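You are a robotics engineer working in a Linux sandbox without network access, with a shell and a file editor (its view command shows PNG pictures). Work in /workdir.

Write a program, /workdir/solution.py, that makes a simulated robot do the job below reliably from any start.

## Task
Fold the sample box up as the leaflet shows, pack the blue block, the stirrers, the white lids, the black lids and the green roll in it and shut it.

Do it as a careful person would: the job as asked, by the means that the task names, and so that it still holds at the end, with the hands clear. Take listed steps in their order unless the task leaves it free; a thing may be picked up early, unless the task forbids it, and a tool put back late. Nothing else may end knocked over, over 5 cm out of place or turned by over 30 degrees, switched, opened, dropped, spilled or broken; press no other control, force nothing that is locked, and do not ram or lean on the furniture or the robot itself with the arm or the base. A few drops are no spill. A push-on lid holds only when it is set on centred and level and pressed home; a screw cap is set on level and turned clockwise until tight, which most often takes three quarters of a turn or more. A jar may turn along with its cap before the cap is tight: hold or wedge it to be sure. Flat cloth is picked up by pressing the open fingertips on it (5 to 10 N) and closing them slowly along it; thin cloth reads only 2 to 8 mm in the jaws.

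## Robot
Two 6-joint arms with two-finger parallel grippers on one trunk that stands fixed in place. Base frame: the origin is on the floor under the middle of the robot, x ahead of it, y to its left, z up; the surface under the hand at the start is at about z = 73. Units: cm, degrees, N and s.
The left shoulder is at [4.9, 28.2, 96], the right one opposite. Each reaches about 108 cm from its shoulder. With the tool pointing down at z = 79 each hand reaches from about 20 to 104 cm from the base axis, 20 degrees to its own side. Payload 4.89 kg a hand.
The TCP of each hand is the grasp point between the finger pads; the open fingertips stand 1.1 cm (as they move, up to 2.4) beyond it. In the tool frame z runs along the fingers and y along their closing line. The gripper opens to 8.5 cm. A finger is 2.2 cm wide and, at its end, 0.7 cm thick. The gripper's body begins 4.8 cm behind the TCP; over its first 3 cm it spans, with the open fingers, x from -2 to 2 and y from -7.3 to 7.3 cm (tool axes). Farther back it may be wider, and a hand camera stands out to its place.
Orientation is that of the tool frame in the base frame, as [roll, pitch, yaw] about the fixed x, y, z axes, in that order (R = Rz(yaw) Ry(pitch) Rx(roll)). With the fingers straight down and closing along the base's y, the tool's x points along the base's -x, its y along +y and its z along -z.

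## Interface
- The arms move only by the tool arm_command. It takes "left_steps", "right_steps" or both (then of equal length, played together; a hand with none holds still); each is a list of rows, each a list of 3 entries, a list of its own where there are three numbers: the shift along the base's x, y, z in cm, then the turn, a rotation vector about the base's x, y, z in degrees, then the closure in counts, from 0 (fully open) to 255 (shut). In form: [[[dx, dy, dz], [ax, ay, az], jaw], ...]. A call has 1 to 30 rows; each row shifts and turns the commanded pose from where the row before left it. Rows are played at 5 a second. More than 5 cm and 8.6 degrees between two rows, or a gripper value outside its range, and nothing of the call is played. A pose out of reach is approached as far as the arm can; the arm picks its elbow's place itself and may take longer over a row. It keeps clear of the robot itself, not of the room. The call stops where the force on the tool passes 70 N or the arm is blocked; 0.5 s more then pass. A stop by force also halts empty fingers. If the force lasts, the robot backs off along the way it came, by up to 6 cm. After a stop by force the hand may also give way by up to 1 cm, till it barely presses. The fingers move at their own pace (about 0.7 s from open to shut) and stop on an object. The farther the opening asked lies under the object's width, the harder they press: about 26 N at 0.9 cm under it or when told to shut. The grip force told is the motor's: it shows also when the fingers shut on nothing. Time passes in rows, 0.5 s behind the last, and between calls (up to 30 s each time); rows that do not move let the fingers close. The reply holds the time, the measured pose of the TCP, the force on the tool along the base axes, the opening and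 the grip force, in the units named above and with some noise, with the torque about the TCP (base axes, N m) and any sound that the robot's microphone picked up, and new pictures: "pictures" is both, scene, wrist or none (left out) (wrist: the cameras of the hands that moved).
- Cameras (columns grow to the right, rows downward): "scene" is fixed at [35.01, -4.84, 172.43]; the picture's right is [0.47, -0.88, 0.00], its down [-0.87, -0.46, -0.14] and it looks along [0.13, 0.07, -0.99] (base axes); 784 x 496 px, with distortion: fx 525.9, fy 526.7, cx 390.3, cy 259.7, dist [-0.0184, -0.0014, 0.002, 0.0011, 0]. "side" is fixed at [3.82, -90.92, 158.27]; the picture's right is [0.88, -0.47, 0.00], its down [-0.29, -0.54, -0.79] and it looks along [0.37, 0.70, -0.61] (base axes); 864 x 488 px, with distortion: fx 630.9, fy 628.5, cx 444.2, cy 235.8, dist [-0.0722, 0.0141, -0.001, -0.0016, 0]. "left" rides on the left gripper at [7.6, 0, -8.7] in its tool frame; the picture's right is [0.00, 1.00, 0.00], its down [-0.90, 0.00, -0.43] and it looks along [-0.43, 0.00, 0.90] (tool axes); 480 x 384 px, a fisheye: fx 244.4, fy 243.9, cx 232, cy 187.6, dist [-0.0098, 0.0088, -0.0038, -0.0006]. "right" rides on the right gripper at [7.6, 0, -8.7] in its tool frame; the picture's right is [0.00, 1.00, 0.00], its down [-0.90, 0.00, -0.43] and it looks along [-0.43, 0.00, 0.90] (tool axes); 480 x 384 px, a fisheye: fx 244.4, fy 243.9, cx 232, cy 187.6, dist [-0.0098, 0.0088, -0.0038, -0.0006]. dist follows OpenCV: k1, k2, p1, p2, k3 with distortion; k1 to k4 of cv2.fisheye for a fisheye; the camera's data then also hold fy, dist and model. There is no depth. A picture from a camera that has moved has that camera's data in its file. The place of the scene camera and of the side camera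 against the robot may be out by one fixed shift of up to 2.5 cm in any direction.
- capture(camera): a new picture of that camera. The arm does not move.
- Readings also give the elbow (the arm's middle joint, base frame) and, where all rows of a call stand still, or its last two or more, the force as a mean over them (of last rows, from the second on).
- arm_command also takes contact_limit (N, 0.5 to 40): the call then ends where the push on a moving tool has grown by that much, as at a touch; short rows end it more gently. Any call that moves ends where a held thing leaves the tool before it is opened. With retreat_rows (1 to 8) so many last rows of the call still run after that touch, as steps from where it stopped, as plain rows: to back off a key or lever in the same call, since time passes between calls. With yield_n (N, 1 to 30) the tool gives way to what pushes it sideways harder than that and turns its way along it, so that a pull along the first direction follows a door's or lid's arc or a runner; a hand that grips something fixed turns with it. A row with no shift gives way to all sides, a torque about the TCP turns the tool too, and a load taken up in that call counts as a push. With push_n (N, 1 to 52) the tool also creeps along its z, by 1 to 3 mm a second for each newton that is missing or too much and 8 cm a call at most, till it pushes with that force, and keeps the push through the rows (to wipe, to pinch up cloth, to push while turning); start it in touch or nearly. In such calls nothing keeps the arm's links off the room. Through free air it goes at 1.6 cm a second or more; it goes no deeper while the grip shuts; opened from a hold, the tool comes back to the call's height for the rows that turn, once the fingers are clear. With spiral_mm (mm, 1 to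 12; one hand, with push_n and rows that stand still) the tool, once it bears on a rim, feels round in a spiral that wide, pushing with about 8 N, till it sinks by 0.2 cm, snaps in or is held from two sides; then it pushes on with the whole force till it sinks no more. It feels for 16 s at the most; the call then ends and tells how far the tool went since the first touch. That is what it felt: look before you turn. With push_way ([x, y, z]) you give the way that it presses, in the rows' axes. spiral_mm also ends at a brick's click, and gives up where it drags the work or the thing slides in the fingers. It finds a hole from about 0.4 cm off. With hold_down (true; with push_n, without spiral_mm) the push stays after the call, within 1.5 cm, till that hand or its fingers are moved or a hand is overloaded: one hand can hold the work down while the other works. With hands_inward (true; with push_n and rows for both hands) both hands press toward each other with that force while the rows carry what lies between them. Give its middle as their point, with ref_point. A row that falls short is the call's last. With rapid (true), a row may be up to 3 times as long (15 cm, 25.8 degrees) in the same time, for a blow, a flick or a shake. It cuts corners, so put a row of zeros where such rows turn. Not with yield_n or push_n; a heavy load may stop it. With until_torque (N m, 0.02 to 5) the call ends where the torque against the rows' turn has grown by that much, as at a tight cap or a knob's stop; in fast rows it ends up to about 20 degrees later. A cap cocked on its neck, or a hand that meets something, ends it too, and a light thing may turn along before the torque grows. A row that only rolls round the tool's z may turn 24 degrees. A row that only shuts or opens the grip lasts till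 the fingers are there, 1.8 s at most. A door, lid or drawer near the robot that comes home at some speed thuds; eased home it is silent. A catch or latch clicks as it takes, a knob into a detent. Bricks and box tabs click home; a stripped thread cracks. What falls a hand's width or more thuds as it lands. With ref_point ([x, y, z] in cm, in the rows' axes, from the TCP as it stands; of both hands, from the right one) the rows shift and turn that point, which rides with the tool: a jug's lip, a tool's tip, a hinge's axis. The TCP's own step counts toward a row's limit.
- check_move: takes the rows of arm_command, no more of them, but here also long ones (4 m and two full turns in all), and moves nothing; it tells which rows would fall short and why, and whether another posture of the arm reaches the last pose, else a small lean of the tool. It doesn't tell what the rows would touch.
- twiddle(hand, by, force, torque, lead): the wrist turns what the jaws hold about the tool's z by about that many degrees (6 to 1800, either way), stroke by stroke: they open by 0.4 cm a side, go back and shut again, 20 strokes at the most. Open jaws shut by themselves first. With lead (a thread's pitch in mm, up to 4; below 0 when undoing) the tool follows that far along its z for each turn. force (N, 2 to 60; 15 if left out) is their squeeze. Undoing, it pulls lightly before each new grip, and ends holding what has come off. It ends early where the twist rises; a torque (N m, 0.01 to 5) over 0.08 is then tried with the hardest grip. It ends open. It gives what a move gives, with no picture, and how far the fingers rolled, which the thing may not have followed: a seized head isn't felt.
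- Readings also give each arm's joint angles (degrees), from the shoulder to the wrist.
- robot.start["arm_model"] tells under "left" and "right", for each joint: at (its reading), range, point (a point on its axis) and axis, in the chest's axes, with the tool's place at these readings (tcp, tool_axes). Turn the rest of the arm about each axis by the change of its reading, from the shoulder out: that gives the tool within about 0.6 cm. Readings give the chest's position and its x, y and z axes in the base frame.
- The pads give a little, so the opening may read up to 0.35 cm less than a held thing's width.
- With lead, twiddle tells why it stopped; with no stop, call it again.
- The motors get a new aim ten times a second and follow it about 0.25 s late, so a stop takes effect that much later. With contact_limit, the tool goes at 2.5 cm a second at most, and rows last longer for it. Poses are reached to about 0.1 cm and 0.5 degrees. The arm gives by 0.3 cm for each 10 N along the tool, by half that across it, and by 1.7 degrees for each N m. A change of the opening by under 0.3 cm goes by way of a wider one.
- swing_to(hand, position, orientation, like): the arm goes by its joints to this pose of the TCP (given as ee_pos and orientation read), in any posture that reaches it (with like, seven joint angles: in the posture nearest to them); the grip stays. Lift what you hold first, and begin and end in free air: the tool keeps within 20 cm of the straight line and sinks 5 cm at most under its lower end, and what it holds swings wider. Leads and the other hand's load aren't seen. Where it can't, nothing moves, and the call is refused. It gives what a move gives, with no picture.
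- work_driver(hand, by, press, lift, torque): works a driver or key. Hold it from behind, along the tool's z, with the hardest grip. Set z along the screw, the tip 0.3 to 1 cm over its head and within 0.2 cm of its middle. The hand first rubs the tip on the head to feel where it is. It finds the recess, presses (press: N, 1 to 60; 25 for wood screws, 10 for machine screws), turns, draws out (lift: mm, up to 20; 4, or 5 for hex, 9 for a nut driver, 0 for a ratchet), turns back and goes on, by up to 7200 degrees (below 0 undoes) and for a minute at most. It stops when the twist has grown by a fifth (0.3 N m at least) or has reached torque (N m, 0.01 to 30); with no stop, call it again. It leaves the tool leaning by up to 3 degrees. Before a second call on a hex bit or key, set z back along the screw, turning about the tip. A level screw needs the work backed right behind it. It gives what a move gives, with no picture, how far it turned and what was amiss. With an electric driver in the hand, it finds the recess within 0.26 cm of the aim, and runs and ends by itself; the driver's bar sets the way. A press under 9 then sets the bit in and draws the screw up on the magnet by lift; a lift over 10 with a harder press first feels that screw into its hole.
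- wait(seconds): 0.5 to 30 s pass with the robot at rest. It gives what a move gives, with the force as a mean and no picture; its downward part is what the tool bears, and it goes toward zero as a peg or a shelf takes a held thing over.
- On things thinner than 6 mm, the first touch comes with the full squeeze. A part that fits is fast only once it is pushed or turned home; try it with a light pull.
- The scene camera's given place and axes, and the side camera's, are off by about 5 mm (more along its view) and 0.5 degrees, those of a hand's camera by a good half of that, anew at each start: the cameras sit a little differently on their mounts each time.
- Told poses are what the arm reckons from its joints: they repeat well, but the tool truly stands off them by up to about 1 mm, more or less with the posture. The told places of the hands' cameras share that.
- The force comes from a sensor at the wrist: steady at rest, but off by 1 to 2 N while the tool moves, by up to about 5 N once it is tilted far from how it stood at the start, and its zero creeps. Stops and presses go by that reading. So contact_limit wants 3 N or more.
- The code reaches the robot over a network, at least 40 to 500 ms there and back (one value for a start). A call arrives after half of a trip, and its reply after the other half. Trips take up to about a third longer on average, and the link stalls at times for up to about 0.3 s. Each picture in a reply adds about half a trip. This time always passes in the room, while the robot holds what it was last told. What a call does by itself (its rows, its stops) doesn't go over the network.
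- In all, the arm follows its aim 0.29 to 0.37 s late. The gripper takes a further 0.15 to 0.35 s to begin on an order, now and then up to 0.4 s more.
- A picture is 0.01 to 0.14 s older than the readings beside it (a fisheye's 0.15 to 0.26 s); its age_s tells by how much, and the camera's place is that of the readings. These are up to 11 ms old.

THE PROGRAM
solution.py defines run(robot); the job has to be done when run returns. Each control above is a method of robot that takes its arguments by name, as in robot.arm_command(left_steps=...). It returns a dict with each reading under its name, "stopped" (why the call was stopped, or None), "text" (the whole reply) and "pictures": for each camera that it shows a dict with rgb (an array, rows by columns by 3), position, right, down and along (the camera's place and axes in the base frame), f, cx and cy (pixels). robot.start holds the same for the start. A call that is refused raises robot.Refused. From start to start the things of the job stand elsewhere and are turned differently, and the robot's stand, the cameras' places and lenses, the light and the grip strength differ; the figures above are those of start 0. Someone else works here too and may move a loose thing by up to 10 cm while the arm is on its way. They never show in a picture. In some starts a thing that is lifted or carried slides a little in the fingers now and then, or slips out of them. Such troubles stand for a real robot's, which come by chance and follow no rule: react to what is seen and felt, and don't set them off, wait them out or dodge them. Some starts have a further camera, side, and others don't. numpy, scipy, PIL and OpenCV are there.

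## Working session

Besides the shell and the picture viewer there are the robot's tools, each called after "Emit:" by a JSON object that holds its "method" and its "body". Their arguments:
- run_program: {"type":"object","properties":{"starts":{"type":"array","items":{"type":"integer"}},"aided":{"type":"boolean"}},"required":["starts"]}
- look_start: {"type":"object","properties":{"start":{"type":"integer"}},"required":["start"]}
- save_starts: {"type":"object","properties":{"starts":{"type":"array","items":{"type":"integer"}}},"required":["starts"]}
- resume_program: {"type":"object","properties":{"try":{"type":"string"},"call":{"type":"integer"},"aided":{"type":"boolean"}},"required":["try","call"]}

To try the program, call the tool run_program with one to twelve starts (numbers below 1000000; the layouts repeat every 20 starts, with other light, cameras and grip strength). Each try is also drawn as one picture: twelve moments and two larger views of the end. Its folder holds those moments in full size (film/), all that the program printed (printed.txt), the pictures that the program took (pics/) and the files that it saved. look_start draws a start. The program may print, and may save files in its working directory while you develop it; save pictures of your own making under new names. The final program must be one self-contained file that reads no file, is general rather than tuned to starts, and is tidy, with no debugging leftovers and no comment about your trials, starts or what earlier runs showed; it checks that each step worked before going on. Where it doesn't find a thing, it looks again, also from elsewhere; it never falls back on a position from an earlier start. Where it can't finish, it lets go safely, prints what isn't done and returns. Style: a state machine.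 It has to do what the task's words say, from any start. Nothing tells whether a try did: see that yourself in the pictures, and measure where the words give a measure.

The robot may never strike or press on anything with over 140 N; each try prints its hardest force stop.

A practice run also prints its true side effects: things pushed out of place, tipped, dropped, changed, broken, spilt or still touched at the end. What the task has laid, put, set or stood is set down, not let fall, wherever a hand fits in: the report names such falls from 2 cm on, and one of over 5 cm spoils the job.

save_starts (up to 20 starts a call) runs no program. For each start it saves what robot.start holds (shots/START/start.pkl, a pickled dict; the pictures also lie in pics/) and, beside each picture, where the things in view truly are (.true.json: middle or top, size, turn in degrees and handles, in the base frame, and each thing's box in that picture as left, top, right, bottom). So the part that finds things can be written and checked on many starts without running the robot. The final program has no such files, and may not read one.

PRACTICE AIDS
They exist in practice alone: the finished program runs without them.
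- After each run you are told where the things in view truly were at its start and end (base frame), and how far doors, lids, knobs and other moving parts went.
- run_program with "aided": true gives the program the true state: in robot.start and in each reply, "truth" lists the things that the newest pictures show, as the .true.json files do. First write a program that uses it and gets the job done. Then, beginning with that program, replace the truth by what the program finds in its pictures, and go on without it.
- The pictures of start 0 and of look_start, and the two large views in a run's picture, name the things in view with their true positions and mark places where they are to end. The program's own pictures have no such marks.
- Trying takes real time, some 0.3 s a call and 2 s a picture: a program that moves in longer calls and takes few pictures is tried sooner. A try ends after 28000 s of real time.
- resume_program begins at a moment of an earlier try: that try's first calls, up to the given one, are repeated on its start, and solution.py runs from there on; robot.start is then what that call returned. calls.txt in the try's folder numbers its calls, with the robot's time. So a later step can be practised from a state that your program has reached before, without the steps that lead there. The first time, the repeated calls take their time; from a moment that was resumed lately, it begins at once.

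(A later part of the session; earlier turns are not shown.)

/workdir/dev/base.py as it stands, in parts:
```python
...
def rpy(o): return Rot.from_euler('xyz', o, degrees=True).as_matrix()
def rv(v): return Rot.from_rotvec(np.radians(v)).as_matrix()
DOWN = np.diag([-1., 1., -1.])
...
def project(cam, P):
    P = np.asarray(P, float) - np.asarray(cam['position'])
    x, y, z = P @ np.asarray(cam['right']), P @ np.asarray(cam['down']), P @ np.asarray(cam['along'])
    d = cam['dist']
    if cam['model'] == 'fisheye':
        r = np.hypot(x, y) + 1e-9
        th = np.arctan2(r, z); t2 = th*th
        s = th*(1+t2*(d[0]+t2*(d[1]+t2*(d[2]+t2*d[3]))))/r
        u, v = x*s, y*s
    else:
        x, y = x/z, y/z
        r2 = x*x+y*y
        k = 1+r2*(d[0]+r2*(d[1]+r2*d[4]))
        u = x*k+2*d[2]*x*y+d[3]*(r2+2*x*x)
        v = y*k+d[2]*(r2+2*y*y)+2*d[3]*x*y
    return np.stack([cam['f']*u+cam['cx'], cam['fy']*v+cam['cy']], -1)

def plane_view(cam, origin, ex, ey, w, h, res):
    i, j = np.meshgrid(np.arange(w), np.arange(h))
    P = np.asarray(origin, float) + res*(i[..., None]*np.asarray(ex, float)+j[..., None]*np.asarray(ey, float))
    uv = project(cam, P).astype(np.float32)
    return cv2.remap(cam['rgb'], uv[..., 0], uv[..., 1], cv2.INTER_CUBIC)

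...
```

View /workdir/runs/002_start4/film.png

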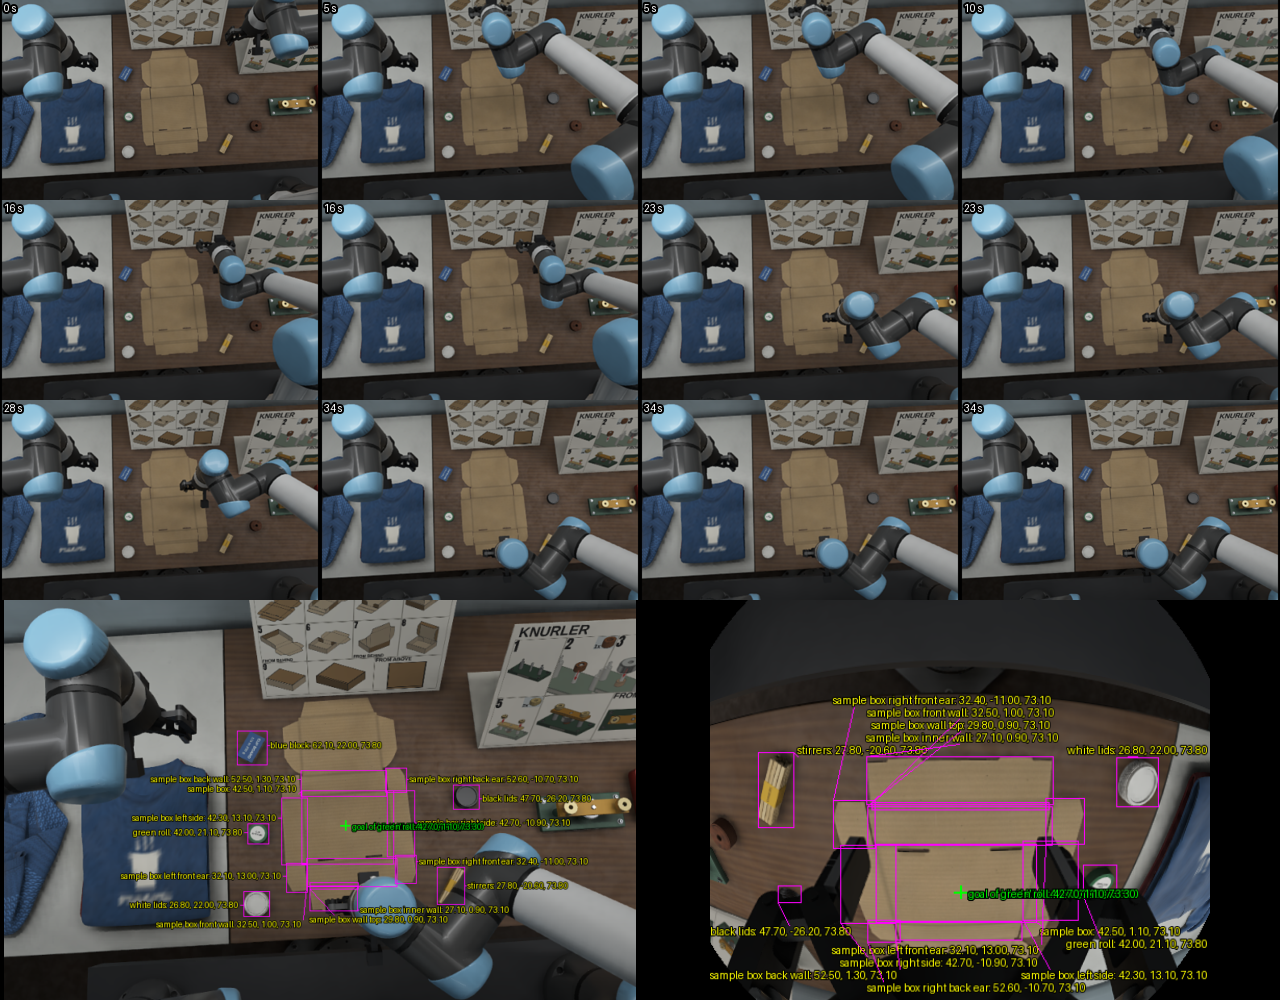

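```bash
cd /workdir; cat > dev/util.py <<'EOF'
import sys, json, glob, os; sys.path.insert(0,'/workdir/dev')
import numpy as np, cv2
from PIL import Image
from base import project, plane_view
def load(path):
    c=json.load(open(path[:-4]+'.json')); c['rgb']=np.array(Image.open(path).convert('RGB'))
    for k in ('position','right','down','along','dist'): c[k]=np.array(c[k])
    return c
def montage(ims, cols, out, scale=1, labels=None):
    ims=[np.array(Image.open(i).convert('RGB')) if isinstance(i,str) else i for i in ims]
    ims=[cv2.resize(i,None,fx=scale,fy=scale,interpolation=cv2.INTER_CUBIC if scale>1 else cv2.INTER_AREA) for i in ims]
    h=max(i.shape[0] for i in ims); w=max(i.shape[1] for i in ims)
    rows=-(-len(ims)//cols); W=np.zeros((rows*h,cols*w,3),np.uint8)
    for k,i in enumerate(ims):
        i=np.ascontiguousarray(i)
        if labels: cv2.putText(i,str(labels[k]),(4,16),0,0.55,(255,255,0),1,cv2.LINE_AA)
        W[k//cols*h:k//cols*h+i.shape[0],k%cols*w:k%cols*w+i.shape[1]]=i
    Image.fromarray(W).save(out)
EOF
python3 - <<'EOF'
import sys; sys.path.insert(0,'/workdir/dev')
from util import *
fs=sorted(glob.glob('/workdir/runs/002_start4/pics/0*_right.png'))[1:]
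montage([fs[i] for i in (0,1,2,3,4,5,6,7)],3,'/tmp/a.png',1.2)
# blank mosaic
yaw=np.radians(0.8)
ex=np.array([np.cos(yaw),np.sin(yaw),0]); ey=np.array([-np.sin(yaw),np.cos(yaw),0])
res=0.04
o=np.array([42.5,1.1,73.3])+ex*34+ey*17
acc=0;ws=0
for f in fs[12:]:
    c=load(f)
    im=plane_view(c,o,-ey,-ex,850,1400,res).astype(float)
    i,j=np.meshgrid(np.arange(850),np.arange(1400))
    uv=project(c,o+res*(-ey*i[...,None]-ex*j[...,None]))
    w=np.exp(-((uv[...,0]-232)**2+(uv[...,1]-100)**2)/40**2)*(uv[...,1]<220)*(uv[...,1]>3)+1e-60
    acc=acc+im*w[...,None]; ws=ws+w
im=(acc/ws[...,None]).astype(np.uint8)
for k in range(-20,35,5):
    y=int((34-k)/res); cv2.line(im,(0,y),(15,y),(255,255,0)); cv2.putText(im,str(k),(18,y+4),0,.5,(255,255,0))
for k in range(-15,16,5):
    x=int((17-k)/res); cv2.line(im,(x,0),(x,15),(255,255,0)); cv2.putText(im,str(k),(x,28),0,.5,(255,255,0))
Image.fromarray(im).save('/tmp/b.png')
EOF
```

```text
(no output)
```

View /tmp/a.png

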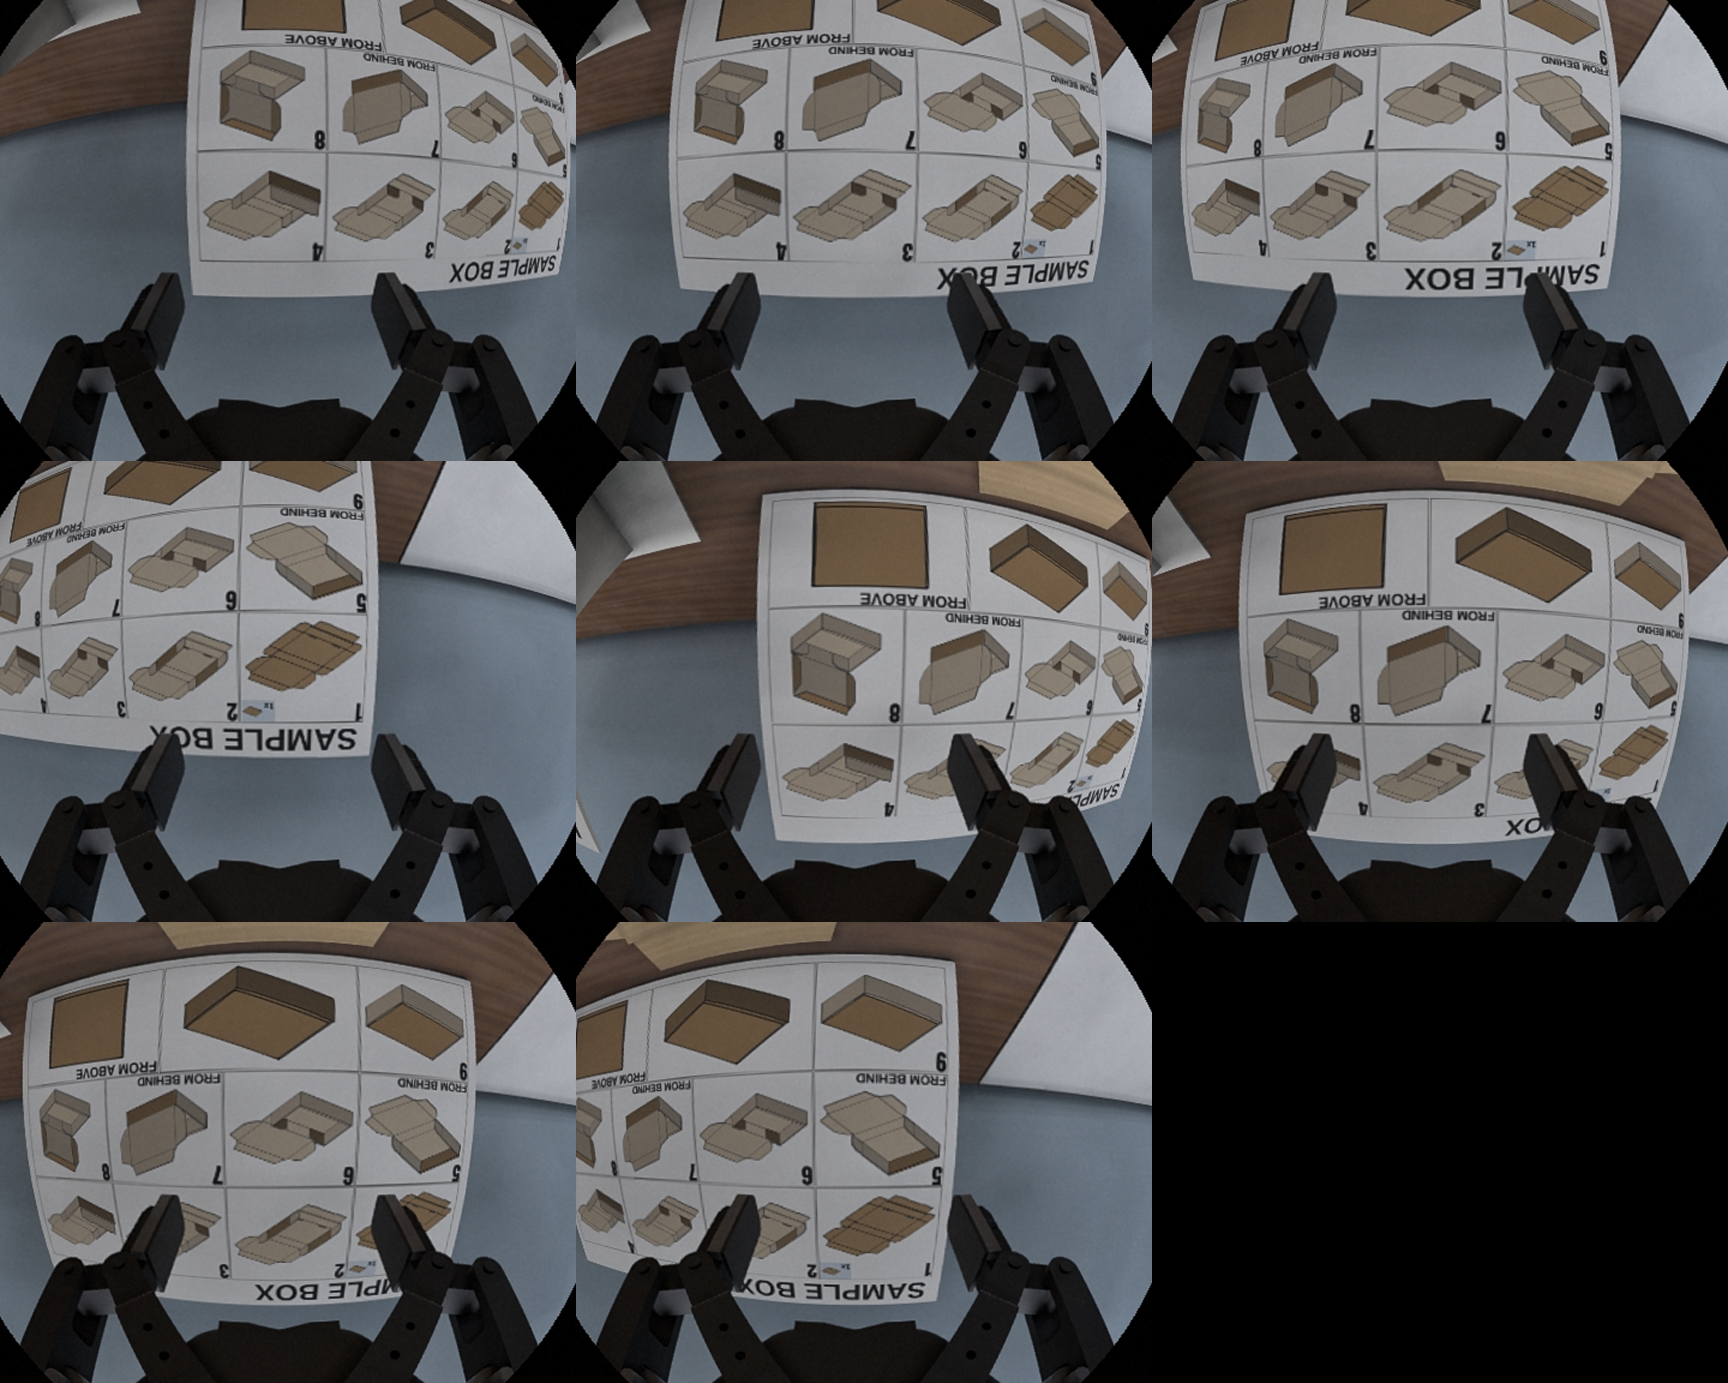

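View /tmp/b.png

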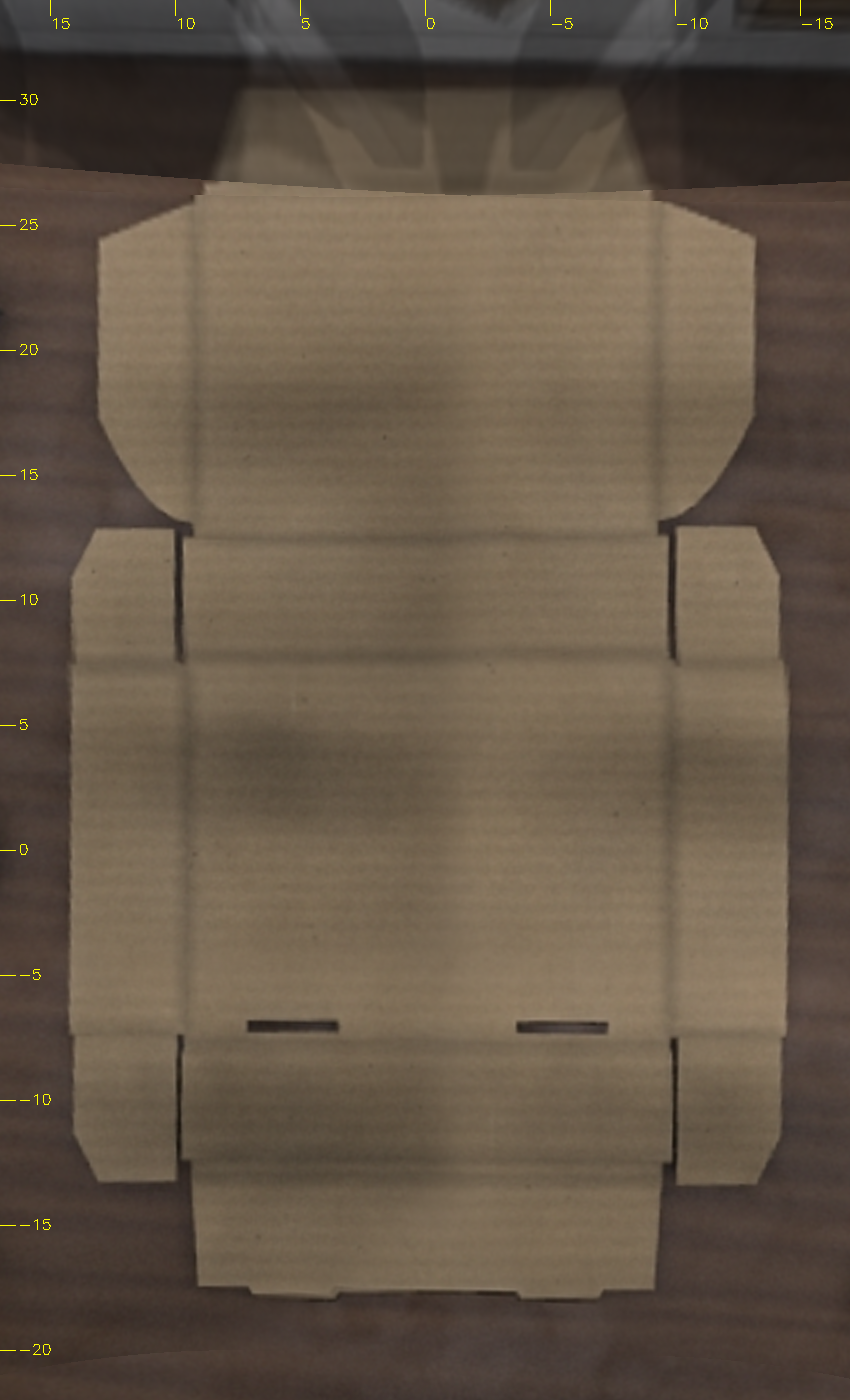

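```bash
cd /workdir; python3 - <<'EOF'
import json,glob,numpy as np
acc={}
for i in range(20):
    seen={}
    for f in glob.glob(f'shots/{i}/pics/*.true.json'):
        for t in json.load(open(f))['things']: seen[t['name']]=t
    b=seen['sample box']; 
    ax=[t['axis'] for n,t in seen.items() if n in('sample box lid','sample box back wall')]
    a=np.radians(b['yaw']+90); R=np.array([[np.cos(a),-np.sin(a),0],[np.sin(a),np.cos(a),0],[0,0,1]])
    for n,t in seen.items():
        if 'pivot' in t and 'sample' in n:
            acc.setdefault(n,[]).append(np.r_[R.T@(np.array(t['pivot'])-b['centre']),R.T@(np.array(t['centre'])-b['centre']),R.T@np.array(t['axis']),t['now']])
for n,v in acc.items(): print(n,len(v),np.round(np.mean(v,0),2))
EOF
cat > dev/base2.py <<'EOF'
def Rx(a): return rv([a,0,0])
def Ry(a): return rv([0,a,0])
def Rz(a): return rv([0,0,a])
def tip_ext(w):
    dy = 3.7-(4.27-w/2); return float(np.sqrt(5.75**2-dy**2)-3.3)
def jaw_w(j): return 8.53*(1-j/255)
SHORT={'right side':'RS','left side':'LS','right front ear':'RFE','left front ear':'LFE','right back ear':'RBE','left back ear':'LBE','front wall':'FW','wall top':'WT','inner wall':'IW','back wall':'BW','lid':'LID','lid flap':'FLAP','right lid wing':'RW','left lid wing':'LW'}
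class X:
    def __init__(s, robot, box=None):
        s.r=robot; s.last=robot.start; s.n=0
        s.jaw={h:0 if s.last[h+'_grip_width']>8.3 else 255 for h in ('left','right')}
        s.cmd={h:s.pose(h) for h in ('left','right')}
        s.o=np.array([0,0,73.]); s.B=np.eye(3)
        if box: s.setbox(*box)
    def setbox(s,x,y,yaw): s.o=np.array([x,y,73.]); s.B=Rz(yaw)
    def pose(s,h): return np.array(s.last[h+'_ee_pos'],float), rpy(s.last[h+'_orientation'])
    def W(s,p,R): return s.o+s.B@np.asarray(p,float), s.B@R
    def L(s,h):
        p,R=s.pose(h); return s.B.T@(p-s.o), s.B.T@R
    def C(s,h):
        p,R=s.cmd[h]; return s.B.T@(p-s.o), s.B.T@R
    def go(s, left=None, right=None, step=4., ang=8., tag='', hold=0, **kw):
        """lists of (p,R,jaw) waypoints in the box frame"""
        ways={h:w for h,w in (('left',left),('right',right)) if w}
        rows={h:[] for h in ways}
        for k in range(max(len(w) for w in ways.values())):
            seg={}
            for h,w in ways.items():
                p0,R0=s.cmd[h]
                if k<len(w):
                    p,R=s.W(*w[k][:2]); s.jaw[h]=w[k][2]
                else: p,R=p0,R0
                seg[h]=(p-p0,np.degrees(Rot.from_matrix(R@R0.T).as_rotvec())); s.cmd[h]=(p,R)
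            n=max(max(1,int(np.ceil(max(np.linalg.norm(d)/step,np.linalg.norm(w)/ang)-1e-6))) for d,w in seg.values())
            for h,(d,w) in seg.items(): rows[h]+=[[(d/n).tolist(),(w/n).tolist(),int(s.jaw[h])]]*n
        for h in ways: rows[h]+=[[[0,0,0],[0,0,0],int(s.jaw[h])]]*hold
        N=len(next(iter(rows.values())))
        for k in range(0,N,30):
            s.last=s.r.arm_command(**{h+'_steps':r[k:k+30] for h,r in rows.items()},**kw); s.n+=1
            if s.last['stopped']: break
        if s.last['stopped'] or 'push_n' in kw:
            for h in ways: s.cmd[h]=s.pose(h)
        s.log(tag)
        return s.last
    def log(s,tag):
        r=s.last; o=f"[{s.n}] {tag} t={r['t']}"
        for h in ('left','right'):
            p,R=s.L(h); pc,Rc=s.C(h)
            o+=f" | {h[0].upper()} {np.round(p,2)} e{np.round(p-pc,2)} F{np.round(s.B.T@np.array(r[h+'_ft_force']),1)} w{r[h+'_grip_width']}"
        extra=[l for l in r['text'].split('\n') if not l.startswith(('t:','left_','right_','chest','left joints','right joints'))]
        print(o, r['stopped'] or '', *extra)
    def see(s,cam='scene',tag=''):
        r=s.r.capture(camera=cam); s.n+=1
        o=[]
        for t in r.get('truth',[]):
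            if t['name']=='sample box': o.insert(0,f"box{t['centre']} yaw{t['yaw']+90} tilt{t['tilt']}")
            elif 'now' in t and t['name'][11:] in SHORT: o.append(f"{SHORT[t['name'][11:]]}={t['now']:.0f}")
        print(f'[{s.n}]   SEE',tag,cam,*o)
        return r
def tipped(tip,R,w):
    return np.asarray(tip,float)-R[:,2]*tip_ext(w), R
EOF
cat > dev/e2.py <<'EOF'
def run(robot):
    x=X(robot,(42.5,1.1,0.8))
    RL=Rx(-20)@Rz(-90)@DOWN   # tool x (camera) to the left, leaning left
    RR=Rz(90)@DOWN            # camera to the right
    print(RL,RR)
    x.go(left=[(*tipped([0,5,12],RL,8.5),0),(*tipped([0,5,2],RL,8.5),0)], right=[(*tipped([0,-16.5,12],RR,8.5),0),(*tipped([0,-16.5,1.5],RR,8.5),0)],hold=2,tag='above')
    x.go(left=[(*tipped([0,5,-1],RL,8.5),0)],step=.3,contact_limit=5,tag='touch L')
    p,R=x.C('left')
    x.go(left=[(p-[0,0,.5],R,0)],hold=3,tag='press L')
    x.go(right=[(*tipped([0,-16.5,-1],RR,8.5),0)],step=.2,contact_limit=3,tag='touch R')
    p,R=x.C('right')
    x.go(right=[(p,R,0)],hold=3,tag='still')
    x.go(right=[(*tipped([0,-16.5,0.1],RR,8.5),0)],hold=3,tag='z .1')
    x.see('right'); x.see('side')
    for v in (-15.7,-15.5,-15.4,-15.3,-15.2,-15.1):
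        x.go(right=[(*tipped([0,v,0.1],RR,8.5),0)],hold=3,tag=f'v {v}')
    for a in (5,10,20,30,45,60):
        r=4.4
        x.go(right=[(*tipped([0,-9.6-1.1-r*np.cos(np.radians(a)),0.1+r*np.sin(np.radians(a))*.9],RR,8.5),0)],hold=3,step=.4,tag=f'a {a}')
        x.see('right')
    for v in (-10.9,-9,-7.5):
        x.go(right=[(*tipped([0,v,2.8],RR,8.5),0)],hold=3,step=.5,tag=f'v {v}')
        x.see('right')
        x.go(right=[(*tipped([0,-16,2.8],RR,8.5),0)],hold=3,step=1,tag=f'back')
        x.see('right')
    robot.wait(seconds=10); x.n+=1
    x.see('right'); x.see('side')
EOF
cat dev/base.py dev/base2.py dev/e2.py > solution.py
```

```text
sample box right lid wing 14 [ 19.54  -9.2    0.    19.82 -10.98   0.    -1.     0.     0.     0.  ]
sample box right back ear 16 [  7.33 -12.07   0.     9.98 -11.99   0.    -0.    -1.     0.     0.  ]
sample box right side 12 [-1.000e-02 -9.640e+00  0.000e+00 -0.000e+00 -1.201e+01  0.000e+00
 -1.000e+00  0.000e+00  0.000e+00  0.000e+00]
sample box lid 10 [12.37 -0.02  0.   19.52 -0.02  0.   -0.   -1.    0.    0.  ]
sample box back wall 10 [ 7.640e+00 -0.000e+00  0.000e+00  1.004e+01 -1.000e-02  0.000e+00
 -0.000e+00 -1.000e+00  0.000e+00  0.000e+00]
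sample box left lid wing 10 [19.56  9.19  0.   19.85 10.98  0.    1.   -0.    0.    0.  ]
sample box left back ear 12 [ 7.33 12.09  0.    9.97 12.01  0.   -0.   -1.    0.    0.  ]
sample box right front ear 6 [ -7.3  -12.07   0.   -10.23 -12.     0.    -0.     1.     0.     0.  ]
sample box left side 7 [ 0.02  9.64  0.    0.04 12.02  0.    1.   -0.    0.    0.  ]
sample box left front ear 5 [ -7.26  12.11   0.   -10.21  12.     0.    -0.     1.     0.     0.  ]
sample box lid flap 3 [26.67 -0.08  0.   28.61 -0.1   0.   -0.   -1.    0.    0.  ]
sample box front wall 1 [-7.690e+00  1.000e-02  0.000e+00 -1.006e+01  3.000e-02  0.000e+00
 -0.000e+00  1.000e+00  0.000e+00  0.000e+00]
```

Emit:
{"method": "run_program", "body": {"starts": [4], "aided": true}}

```text
start 4: the program ran to its end; ended at 66 s after 41 calls; force stops 0; side effects: sample box is still touched; picture: runs/003_start4/film.png
truly, at the start (base frame, cm): sample box middle [42.5, 1.1, 73.1], turned -89.0 degrees; blue block middle [62.1, 22.0, 73.8], turned 149.0 degrees; sample box inside top [42.7, 1.1, 73.3], turned -89.0 degrees; stirrers middle [27.8, -20.6, 73.8], turned 146.0 degrees; white lids middle [26.8, 22.0, 73.8], turned -41.0 degrees; black lids middle [47.7, -26.2, 73.8], turned 142.0 degrees; green roll middle [42.0, 21.1, 73.8], turned -106.0 degrees; sample box right lid wing middle [62.5, -9.6, 73.1], turned to 0.0 degrees (shut 90.0, open 0.0); sample box right back ear middle [52.6, -10.7, 73.1], turned to 0.0 degrees (shut 90.0, open 0.0); leaflet middle [68.6, -51.5, 86.3], turned -90.0 degrees; folded blue t-shirt middle [43.1, 45.8, 75.9], turned -89.0 degrees; leaflet middle [83.7, -2.2, 86.3], turned -90.0 degrees; folded red t-shirt middle [43.8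, 46.1, 73.9], turned -91.0 degrees; sample box right side middle [42.7, -10.9, 73.1], turned to 0.0 degrees (shut 90.0, open 0.0); brass thumb nut middle [42.7, -45.7, 79.9], turned -90.0 degrees; sample box lid middle [62.0, 1.4, 73.1], turned to 0.0 degrees (shut 90.0, open 0.0)
truly, at the end (base frame, cm): sample box middle [42.5, 1.4, 73.1], turned -89.0 degrees; blue block middle [62.1, 22.0, 73.8], turned 149.0 degrees; sample box inside top [42.7, 1.4, 73.3], turned -89.0 degrees; stirrers middle [27.8, -20.6, 73.8], turned 146.0 degrees; white lids middle [26.8, 22.0, 73.8], turned -41.0 degrees; black lids middle [47.7, -26.2, 73.8], turned 142.0 degrees; green roll middle [42.0, 21.1, 73.8], turned -106.0 degrees; sample box right side middle [42.7, -10.6, 73.2], turned to 0.7 degrees (shut 90.0, open 0.0); sample box left side middle [42.3, 13.4, 73.2], turned to 0.0 degrees (shut 90.0, open 0.0); sample box back wall middle [52.5, 1.6, 73.1], turned to 0.0 degrees (shut 90.0, open 0.0); sample box front wall middle [32.5, 1.3, 73.1], turned to 0.0 degrees (shut 90.0, open 0.0); sample box right front ear middle [32.4, -10.7, 73.2], turned to -0.0 degrees (shut 90.0, open 0.0); sample box right back ear middle [52.6, -10.4, 73.2], turned to 0.0 degrees (shut 90.0, open 0.0); sample box left back ear middle [52.3, 13.6, 73.2], turned to 0.0 degrees (shut 90.0, open 0.0); sample box left front ear middle [32.1, 13.3, 73.2], turned to -0.0 degrees (shut 90.0, open 0.0); sample box wall top middle [29.8, 1.2, 73.2], turned to -0.0 degrees (shut 90.0, open 0.0)
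truly, parts that move: sample box right lid wing turns from 90 (shut) to 0 (open) degrees: 0 at the start, 0 to 0 on the way, 0 at the end; sample box right back ear turns from 90 (shut) to 0 (open) degrees: 0 at the start, 0 to 0 on the way, 0 at the end; sample box right side turns from 90 (shut) to 0 (open) degrees: 0 at the start, 0 to 0.7 on the way, 0.7 at the end; sample box lid turns from 90 (shut) to 0 (open) degrees: 0 at the start, 0 to 0 on the way, 0 at the end; sample box left side turns from 90 (shut) to 0 (open) degrees: 0 at the start, 0 to 0 on the way, 0 at the end; sample box right front ear turns from 90 (shut) to 0 (open) degrees: -0 at the start, -0 to -0 on the way, -0 at the end; sample box back wall turns from 90 (shut) to 0 (open) degrees: -0 at the start, -0 to -0 on the way, 0 at the end; sample box front wall turns from 90 (shut) to 0 (open) degrees: -0 at the start, -0 to -0 on the way, 0 at the end
 LFE=0 WT=-0
[21] a 30 t=30.4 | L [0.09 5.42 1.68] e[0.   0.02 0.5 ] F[0.3 0.2 1.7] w8.53 | R [ -0.   -14.5    3.13] e[-0.    0.01 -0.07] F[-0.8  0.1  0.2] w8.53 
[22]   SEE  right box[42.5, 1.4, 73.1] yaw1.0 tilt0 RS=1 LS=0 RBE=0 RFE=0 BW=0 FW=0 LBE=0 LFE=0 WT=-0
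[23] a 45 t=32.5 | L [0.09 5.42 1.68] e[0.   0.02 0.5 ] F[0.3 0.4 1.8] w8.53 | R [  0.05 -13.78   3.96] e[ 0.05  0.03 -0.06] F[-0.5 -0.1  0.3] w8.53 
[24]   SEE  right box[42.5, 1.4, 73.1] yaw1.0 tilt0 RS=1 LS=0 RBE=0 RFE=0 BW=0 FW=0 LBE=0 LFE=0 WT=-0
[25] a 60 t=34.6 | L [0.09 5.41 1.68] e[0.   0.01 0.5 ] F[0.3 0.3 1.9] w8.53 | R [  0.03 -12.88   4.56] e[ 0.03  0.02 -0.09] F[-0.9  0.4 -0.5] w8.53 
[26]   SEE  right box[42.5, 1.4, 73.1] yaw1.0 tilt0 RS=1 LS=0 RBE=0 RFE=0 BW=0 FW=0 LBE=0 LFE=0 WT=-0
[27] v -10.9 t=37.1 | L [0.09 5.41 1.68] e[0.   0.01 0.5 ] F[0.4 0.4 1.6] w8.53 | R [-1.000e-02 -1.089e+01  3.870e+00] e[-0.01  0.01 -0.05] F[-1.4  0.4  0.1] w8.53 
[28]   SEE  right box[42.5, 1.4, 73.1] yaw1.0 tilt0 RS=1 LS=0 RBE=0 RFE=0 BW=0 FW=0 LBE=0 LFE=0 WT=-0
[29] back t=39.8 | L [0.09 5.41 1.68] e[0.   0.01 0.5 ] F[0.2 0.5 2. ] w8.53 | R [  0.02 -15.98   3.87] e[ 0.02  0.02 -0.05] F[-0.2  0.5 -0.4] w8.53 
[30]   SEE  right box[42.5, 1.4, 73.1] yaw1.0 tilt0 RS=1 LS=0 BW=0 FW=0 RBE=0 RFE=0 LBE=0 LFE=0 WT=-0
[31] v -9 t=44.1 | L [0.09 5.41 1.68] e[0.   0.01 0.5 ] F[0.5 0.3 2.1] w8.53 | R [-0.11 -9.01  3.85] e[-0.11 -0.01 -0.07] F[-0.6  0.1  0.7] w8.53 
[32]   SEE  right box[42.5, 1.4, 73.1] yaw1.0 tilt0 RS=1 LS=0 RBE=0 RFE=0 BW=0 FW=0 LBE=0 LFE=0 WT=-0
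[33] back t=47.0 | L [0.09 5.41 1.68] e[0.   0.01 0.5 ] F[0.3 0.7 1.8] w8.53 | R [ -0.12 -16.01   3.88] e[-0.12 -0.01 -0.04] F[-0.6 -0.1 -0.3] w8.53 
[34]   SEE  right box[42.5, 1.4, 73.1] yaw1.0 tilt0 RS=1 LS=0 BW=0 FW=0 RBE=0 RFE=0 LBE=0 LFE=0 WT=-0
[35] v -7.5 t=51.9 | L [0.09 5.41 1.68] e[0.   0.01 0.5 ] F[0.4 0.3 1.9] w8.53 | R [-0.14 -7.52  3.85] e[-0.14 -0.02 -0.07] F[0.4 0.1 0.5] w8.53 
[36]   SEE  right box[42.5, 1.4, 73.1] yaw1.0 tilt0 RS=1 LS=0 BW=0 FW=0 RBE=0 RFE=-0 LBE=0 LFE=-0 WT=-0
[37] back t=55.2 | L [0.09 5.41 1.68] e[0.   0.01 0.5 ] F[0.3 0.5 1.4] w8.53 | R [ -0.15 -15.91   3.9 ] e[-0.15  0.09 -0.02] F[-0.7  0.9  0.8] w8.53 
[38]   SEE  right box[42.5, 1.4, 73.1] yaw1.0 tilt0 RS=1 LS=0 BW=0 FW=0 RFE=-0 RBE=0 LBE=0 LFE=-0 WT=-0
[40]   SEE  right box[42.5, 1.4, 73.1] yaw1.0 tilt0 RS=1 LS=0 BW=0 FW=0 RFE=-0 RBE=0 LBE=0 LFE=-0 WT=-0
[41]   SEE  side box[42.5, 1.4, 73.1] yaw1.0 tilt0 RS=1 LS=0 BW=0 FW=0 RFE=-0 RBE=0 LBE=0 LFE=-0 WT=-0
```

```bash
cd /workdir; d=$(ls -d runs/* | tail -1); cat $d/printed.txt
```

```text
[[-2.22044605e-16  1.00000000e+00  0.00000000e+00]
 [ 9.39692621e-01  2.08653677e-16 -3.42020143e-01]
 [-3.42020143e-01 -7.59437276e-17 -9.39692621e-01]] [[-2.22044605e-16 -1.00000000e+00  0.00000000e+00]
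 [-1.00000000e+00  2.22044605e-16  0.00000000e+00]
 [ 0.00000000e+00  0.00000000e+00 -1.00000000e+00]]
[1] above t=4.2 | L [0.05 5.43 3.1 ] e[0.05 0.05 0.05] F[0.4 0.4 0.4] w8.53 | R [ -0.08 -16.45   2.63] e[-0.08  0.05  0.01] F[-0.1  0.3  0.2] w8.53 
[2] touch L t=6.2 | L [0.09 5.4  1.68] e[0. 0. 0.] F[0.5 0.4 1.3] w8.53 | R [ -0.09 -16.46   2.64] e[-0.09  0.04  0.02] F[-0.1  0.1  0.4] w8.53 stopped in row 7 (left hand): the force on the tool changed by as much as was asked; the commanded pose now lies on the row's line, as far along as the tool got stopped in row 7 (left hand): the force on the tool changed by as much as was asked; the commanded pose now lies on the row's line, as far along as the tool got
[3] press L t=7.7 | L [0.09 5.4  1.64] e[0.   0.   0.46] F[-1.8  0.4 12.9] w8.55 | R [ -0.1  -16.46   2.65] e[-0.1   0.04  0.03] F[-0.2  0.1  0.4] w8.53 
[4] touch R t=10.4 | L [0.09 5.4  1.68] e[0.  0.  0.5] F[ 0.8 -0.1  2. ] w8.53 | R [ -0.07 -16.49   1.11] e[0. 0. 0.] F[-0.8  0.1 -0.4] w8.53 stopped in row 11 (right hand): the force on the tool changed by as much as was asked; the commanded pose now lies on the row's line, as far along as the tool got stopped in row 11 (right hand): the force on the tool changed by as much as was asked; the commanded pose now lies on the row's line, as far along as the tool got
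[5] still t=12.0 | L [0.09 5.4  1.68] e[0.  0.  0.5] F[ 0.7 -0.5  1.8] w8.53 | R [ -0.08 -16.49   1.11] e[-0.01  0.    0.  ] F[-0.9  0.1 -0.3] w8.53 
[6] z .1 t=13.7 | L [0.09 5.4  1.68] e[0.  0.  0.5] F[ 0.3 -0.   1.8] w8.53 | R [ 1.00e-02 -1.65e+01  1.18e+00] e[ 0.01 -0.   -0.04] F[-0.9  0.7 -0.3] w8.53 
[7]   SEE  right box[42.5, 1.1, 73.1] yaw1.0 tilt0 RS=0 LS=0 RBE=0 RFE=-0 BW=0 FW=0 LBE=0 LFE=0 WT=-0
[8]   SEE  side box[42.5, 1.1, 73.1] yaw1.0 tilt0 RS=0 LS=0 RBE=0 RFE=-0 BW=0 FW=0 LBE=0 LFE=0 WT=-0
[9] v -15.7 t=15.5 | L [0.09 5.4  1.68] e[0.  0.  0.5] F[ 0.3 -0.1  1.7] w8.53 | R [-1.000e-02 -1.567e+01  1.200e+00] e[-0.01  0.03 -0.02] F[-0.6  0.3 -0.7] w8.53 
[10] v -15.5 t=17.1 | L [0.09 5.4  1.68] e[0.  0.  0.5] F[ 0.4 -0.2  1.8] w8.53 | R [  0.   -15.47   1.2 ] e[ 0.    0.03 -0.02] F[-0.4 -0.1  0.1] w8.53 
[11] v -15.4 t=18.6 | L [0.09 5.41 1.68] e[0.   0.01 0.5 ] F[ 0.2 -0.   1.9] w8.53 | R [-1.000e-02 -1.541e+01  1.210e+00] e[-0.01 -0.01 -0.01] F[-0.3 -0.7  0. ] w8.53 
[12] v -15.3 t=20.2 | L [0.09 5.42 1.68] e[0.   0.02 0.5 ] F[-0.3  0.8  1.8] w8.53 | R [  0.03 -15.3    1.21] e[ 0.03 -0.   -0.01] F[-1.  -0.8  0. ] w8.53 
[13] v -15.2 t=21.8 | L [0.09 5.42 1.68] e[0.   0.02 0.5 ] F[0.2 1.1 2. ] w8.53 | R [  0.03 -15.24   1.22] e[ 0.03 -0.04  0.  ] F[-0.5 -1.6  0.3] w8.53 
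[14] v -15.1 t=23.4 | L [0.09 5.42 1.68] e[0.   0.02 0.5 ] F[0.4 1.3 2.1] w8.53 | R [ -0.02 -15.11   1.23] e[-0.02 -0.01  0.01] F[-0.4 -0.6  0.3] w8.53 
[15] a 5 t=25.0 | L [0.09 5.42 1.68] e[0.   0.02 0.5 ] F[0.2 1.  2. ] w8.53 | R [-1.000e-02 -1.512e+01  1.560e+00] e[-0.01 -0.04 -0.  ] F[-0.4  0.3 -0.2] w8.53 
[16]   SEE  right box[42.5, 1.4, 73.1] yaw1.0 tilt0 RS=1 LS=0 RBE=0 RFE=0 BW=0 FW=0 LBE=0 LFE=0 WT=-0
[17] a 10 t=26.6 | L [0.09 5.42 1.68] e[0.   0.02 0.5 ] F[0.3 0.7 1.8] w8.53 | R [ -0.   -15.04   1.9 ] e[-0.   -0.01 -0.01] F[-0.6  0.5 -0.2] w8.53 
[18]   SEE  right box[42.5, 1.4, 73.1] yaw1.0 tilt0 RS=1 LS=0 RBE=0 RFE=0 BW=0 FW=0 LBE=0 LFE=0 WT=-0
[19] a 20 t=28.5 | L [0.09 5.42 1.68] e[0.   0.02 0.5 ] F[0.2 0.6 2. ] w8.53 | R [-1.000e-02 -1.476e+01  2.540e+00] e[-0.01  0.07 -0.03] F[-0.9  0.1 -0.4] w8.53 
[20]   SEE  right box[42.5, 1.4, 73.1] yaw1.0 tilt0 RS=1 LS=0 RBE=0 RFE=0 BW=0 FW=0 LBE=0 LFE=0 WT=-0
[21] a 30 t=30.4 | L [0.09 5.42 1.68] e[0.   0.02 0.5 ] F[0.3 0.2 1.7] w8.53 | R [ -0.   -14.5    3.13] e[-0.    0.01 -0.07] F[-0.8  0.1  0.2] w8.53 
[22]   SEE  right box[42.5, 1.4, 73.1] yaw1.0 tilt0 RS=1 LS=0 RBE=0 RFE=0 BW=0 FW=0 LBE=0 LFE=0 WT=-0
[23] a 45 t=32.5 | L [0.09 5.42 1.68] e[0.   0.02 0.5 ] F[0.3 0.4 1.8] w8.53 | R [  0.05 -13.78   3.96] e[ 0.05  0.03 -0.06] F[-0.5 -0.1  0.3] w8.53 
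[24]   SEE  right box[42.5, 1.4, 73.1] yaw1.0 tilt0 RS=1 LS=0 RBE=0 RFE=0 BW=0 FW=0 LBE=0 LFE=0 WT=-0
[25] a 60 t=34.6 | L [0.09 5.41 1.68] e[0.   0.01 0.5 ] F[0.3 0.3 1.9] w8.53 | R [  0.03 -12.88   4.56] e[ 0.03  0.02 -0.09] F[-0.9  0.4 -0.5] w8.53 
[26]   SEE  right box[42.5, 1.4, 73.1] yaw1.0 tilt0 RS=1 LS=0 RBE=0 RFE=0 BW=0 FW=0 LBE=0 LFE=0 WT=-0
[27] v -10.9 t=37.1 | L [0.09 5.41 1.68] e[0.   0.01 0.5 ] F[0.4 0.4 1.6] w8.53 | R [-1.000e-02 -1.089e+01  3.870e+00] e[-0.01  0.01 -0.05] F[-1.4  0.4  0.1] w8.53 
[28]   SEE  right box[42.5, 1.4, 73.1] yaw1.0 tilt0 RS=1 LS=0 RBE=0 RFE=0 BW=0 FW=0 LBE=0 LFE=0 WT=-0
[29] back t=39.8 | L [0.09 5.41 1.68] e[0.   0.01 0.5 ] F[0.2 0.5 2. ] w8.53 | R [  0.02 -15.98   3.87] e[ 0.02  0.02 -0.05] F[-0.2  0.5 -0.4] w8.53 
[30]   SEE  right box[42.5, 1.4, 73.1] yaw1.0 tilt0 RS=1 LS=0 BW=0 FW=0 RBE=0 RFE=0 LBE=0 LFE=0 WT=-0
[31] v -9 t=44.1 | L [0.09 5.41 1.68] e[0.   0.01 0.5 ] F[0.5 0.3 2.1] w8.53 | R [-0.11 -9.01  3.85] e[-0.11 -0.01 -0.07] F[-0.6  0.1  0.7] w8.53 
[32]   SEE  right box[42.5, 1.4, 73.1] yaw1.0 tilt0 RS=1 LS=0 RBE=0 RFE=0 BW=0 FW=0 LBE=0 LFE=0 WT=-0
[33] back t=47.0 | L [0.09 5.41 1.68] e[0.   0.01 0.5 ] F[0.3 0.7 1.8] w8.53 | R [ -0.12 -16.01   3.88] e[-0.12 -0.01 -0.04] F[-0.6 -0.1 -0.3] w8.53 
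[34]   SEE  right box[42.5, 1.4, 73.1] yaw1.0 tilt0 RS=1 LS=0 BW=0 FW=0 RBE=0 RFE=0 LBE=0 LFE=0 WT=-0
[35] v -7.5 t=51.9 | L [0.09 5.41 1.68] e[0.   0.01 0.5 ] F[0.4 0.3 1.9] w8.53 | R [-0.14 -7.52  3.85] e[-0.14 -0.02 -0.07] F[0.4 0.1 0.5] w8.53 
[36]   SEE  right box[42.5, 1.4, 73.1] yaw1.0 tilt0 RS=1 LS=0 BW=0 FW=0 RBE=0 RFE=-0 LBE=0 LFE=-0 WT=-0
[37] back t=55.2 | L [0.09 5.41 1.68] e[0.   0.01 0.5 ] F[0.3 0.5 1.4] w8.53 | R [ -0.15 -15.91   3.9 ] e[-0.15  0.09 -0.02] F[-0.7  0.9  0.8] w8.53 
[38]   SEE  right box[42.5, 1.4, 73.1] yaw1.0 tilt0 RS=1 LS=0 BW=0 FW=0 RFE=-0 RBE=0 LBE=0 LFE=-0 WT=-0
[40]   SEE  right box[42.5, 1.4, 73.1] yaw1.0 tilt0 RS=1 LS=0 BW=0 FW=0 RFE=-0 RBE=0 LBE=0 LFE=-0 WT=-0
[41]   SEE  side box[42.5, 1.4, 73.1] yaw1.0 tilt0 RS=1 LS=0 BW=0 FW=0 RFE=-0 RBE=0 LBE=0 LFE=-0 WT=-0
```

```bash
cd /workdir; python3 - <<'EOF'
s=open('dev/base2.py').read()
s=s.replace("def Rx(a)","""np.set_printoptions(suppress=True,precision=2)
def LOG(*a):
    with open('log.txt','a') as f: print(*a,file=f)
def Rx(a)""",1)
s=s.replace("""        print(o, r['stopped'] or '', *extra)""","""        LOG(o, *[e[:110] for e in extra])""")
s=s.replace("print(f'[{s.n}]   SEE'","LOG(f'[{s.n}]   SEE'")
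s=s.replace("""o+=f" | {h[0].upper()} {np.round(p,2)} e{np.round(p-pc,2)} F{np.round(s.B.T@np.array(r[h+'_ft_force']),1)} w{r[h+'_grip_width']}\"""","""F=s.B.T@np.array(r[h+'_ft_force'])
            o+=f" | {h[0].upper()} {p[0]:.2f},{p[1]:.2f},{p[2]:.2f} F{F[0]:.1f},{F[1]:.1f},{F[2]:.1f} w{r[h+'_grip_width']:.1f}"+(f" ERR{p-pc}" if np.linalg.norm(p-pc)>.8 else '')""")
s=s.replace("for h in ways: s.cmd[h]=s.pose(h)","for h in ('left','right') if s.last['stopped'] else ways: s.cmd[h]=s.pose(h)")
open('dev/base2.py','w').write(s)
EOF
cat > dev/e2.py <<'EOF'
def run(robot):
    x=X(robot,(42.5,1.1,0.8))
    RL=Rx(-20)@Rz(-90)@DOWN   # tool x (camera) to the left, leaning left
    RR=Rz(90)@DOWN            # camera to the right
    x.go(left=[(*tipped([0,5,12],RL,8.5),0),(*tipped([0,5,2],RL,8.5),0)], right=[(*tipped([0,-16.5,12],RR,8.5),0),(*tipped([0,-16.5,1.5],RR,8.5),0)],hold=2,tag='above')
    x.go(left=[([0,5.4,1.68-.7],RL,0)],right=[(*tipped([0,-15.7,0.08],RR,8.5),0)],step=.5,hold=3,tag='press L')
    for v in (-15.3,-15.1):
        x.go(right=[(*tipped([0,v,0.08],RR,8.5),0)],hold=3,tag=f'v {v}')
    for a in (5,10,20,30,45,60):
        r=4.4
        x.go(right=[(*tipped([0,-9.6-1.1-r*np.cos(np.radians(a)),0.08+r*np.sin(np.radians(a))*.9],RR,8.5),0)],hold=3,step=.4,tag=f'a {a}')
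        if a in (10,30,60): x.see('right')
    for v in (-10.9,-9,-7.5):
        x.go(right=[(*tipped([0,v,2.8],RR,8.5),0)],hold=3,step=1,tag=f'v {v}')
        x.see('right')
        x.go(right=[(*tipped([0,-16,2.8],RR,8.5),0)],hold=0,step=2,tag=f'back')
        x.see('right')
    robot.wait(seconds=5); x.n+=1
    x.see('right')
EOF
cat dev/base.py dev/base2.py dev/e2.py > solution.py
cat > L <<'EOF'
#!/bin/bash
d=$(ls -d /workdir/runs/* | tail -${1:-1} | head -1); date; echo $d; cat $d/printed.txt | tail -20; cat $d/log.txt
EOF
chmod +x L
```

```text
(no output)
```

Emit:
{"method": "run_program", "body": {"starts": [4], "aided": true}}

```text
start 4: the program ran to its end; ended at 40 s after 27 calls; force stops 0; side effects: sample box is still touched; picture: runs/004_start4/film.png
truly, at the start (base frame, cm): sample box middle [42.5, 1.1, 73.1], turned -89.0 degrees; blue block middle [62.1, 22.0, 73.8], turned 149.0 degrees; sample box inside top [42.7, 1.1, 73.3], turned -89.0 degrees; stirrers middle [27.8, -20.6, 73.8], turned 146.0 degrees; white lids middle [26.8, 22.0, 73.8], turned -41.0 degrees; black lids middle [47.7, -26.2, 73.8], turned 142.0 degrees; green roll middle [42.0, 21.1, 73.8], turned -106.0 degrees; sample box right lid wing middle [62.5, -9.6, 73.1], turned to 0.0 degrees (shut 90.0, open 0.0); sample box right back ear middle [52.6, -10.7, 73.1], turned to 0.0 degrees (shut 90.0, open 0.0); leaflet middle [68.6, -51.5, 86.3], turned -90.0 degrees; folded blue t-shirt middle [43.1, 45.8, 75.9], turned -89.0 degrees; leaflet middle [83.7, -2.2, 86.3], turned -90.0 degrees; folded red t-shirt middle [43.8, 46.1, 73.9], turned -91.0 degrees; sample box right side middle [42.7, -10.9, 73.1], turned to 0.0 degrees (shut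 90.0, open 0.0); brass thumb nut middle [42.7, -45.7, 79.9], turned -90.0 degrees; sample box lid middle [62.0, 1.4, 73.1], turned to 0.0 degrees (shut 90.0, open 0.0)
truly, at the end (base frame, cm): sample box middle [42.6, 1.2, 73.1], turned -89.0 degrees; blue block middle [62.1, 22.0, 73.8], turned 149.0 degrees; sample box inside top [42.7, 1.2, 73.3], turned -89.0 degrees; stirrers middle [27.8, -20.6, 73.8], turned 146.0 degrees; white lids middle [26.8, 22.0, 73.8], turned -41.0 degrees; black lids middle [47.7, -26.2, 73.8], turned 142.0 degrees; green roll middle [42.0, 21.1, 73.8], turned -106.0 degrees; sample box right side middle [42.7, -9.1, 75.4], turned to 72.3 degrees (shut 90.0, open 0.0); sample box left side middle [42.3, 13.3, 73.2], turned to 0.1 degrees (shut 90.0, open 0.0); sample box back wall middle [52.6, 1.4, 73.1], turned to 0.1 degrees (shut 90.0, open 0.0); sample box front wall middle [32.5, 1.1, 73.2], turned to 0.0 degrees (shut 90.0, open 0.0); sample box right front ear middle [32.5, -9.3, 75.4], turned to -0.5 degrees (shut 90.0, open 0.0); sample box right back ear middle [52.7, -9.0, 75.4], turned to -0.5 degrees (shut 90.0, open 0.0); sample box left back ear middle [52.3, 13.4, 73.2], turned to 0.1 degrees (shut 90.0, open 0.0); sample box left front ear middle [32.1, 13.1, 73.2], turned to 0.0 degrees (shut 90.0, open 0.0); sample box wall top middle [29.8, 1.0, 73.2], turned to -0.0 degrees (shut 90.0, open 0.0)
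truly, parts that move: sample box right lid wing turns from 90 (shut) to 0 (open) degrees: 0 at the start, 0 to 0 on the way, 0 at the end; sample box right back ear turns from 90 (shut) to 0 (open) degrees: 0 at the start, -7.5 to 0 on the way, -0.5 at the end; sample box right side turns from 90 (shut) to 0 (open) degrees: 0 at the start, 0 to 138.2 on the way, 72.3 at the end; sample box lid turns from 90 (shut) to 0 (open) degrees: 0 at the start, 0 to 0 on the way, 0 at the end; sample box left side turns from 90 (shut) to 0 (open) degrees: 0 at the start, 0 to 0.1 on the way, 0.1 at the end; sample box right front ear turns from 90 (shut) to 0 (open) degrees: -0 at the start, -7.6 to -0 on the way, -0.5 at the end; sample box back wall turns from 90 (shut) to 0 (open) degrees: -0 at the start, -0 to 0.2 on the way, 0.1 at the end; sample box front wall turns from 90 (shut) to 0 (open) degrees: -0 at the start, -0 to -0 on the way, 0 at the end
```

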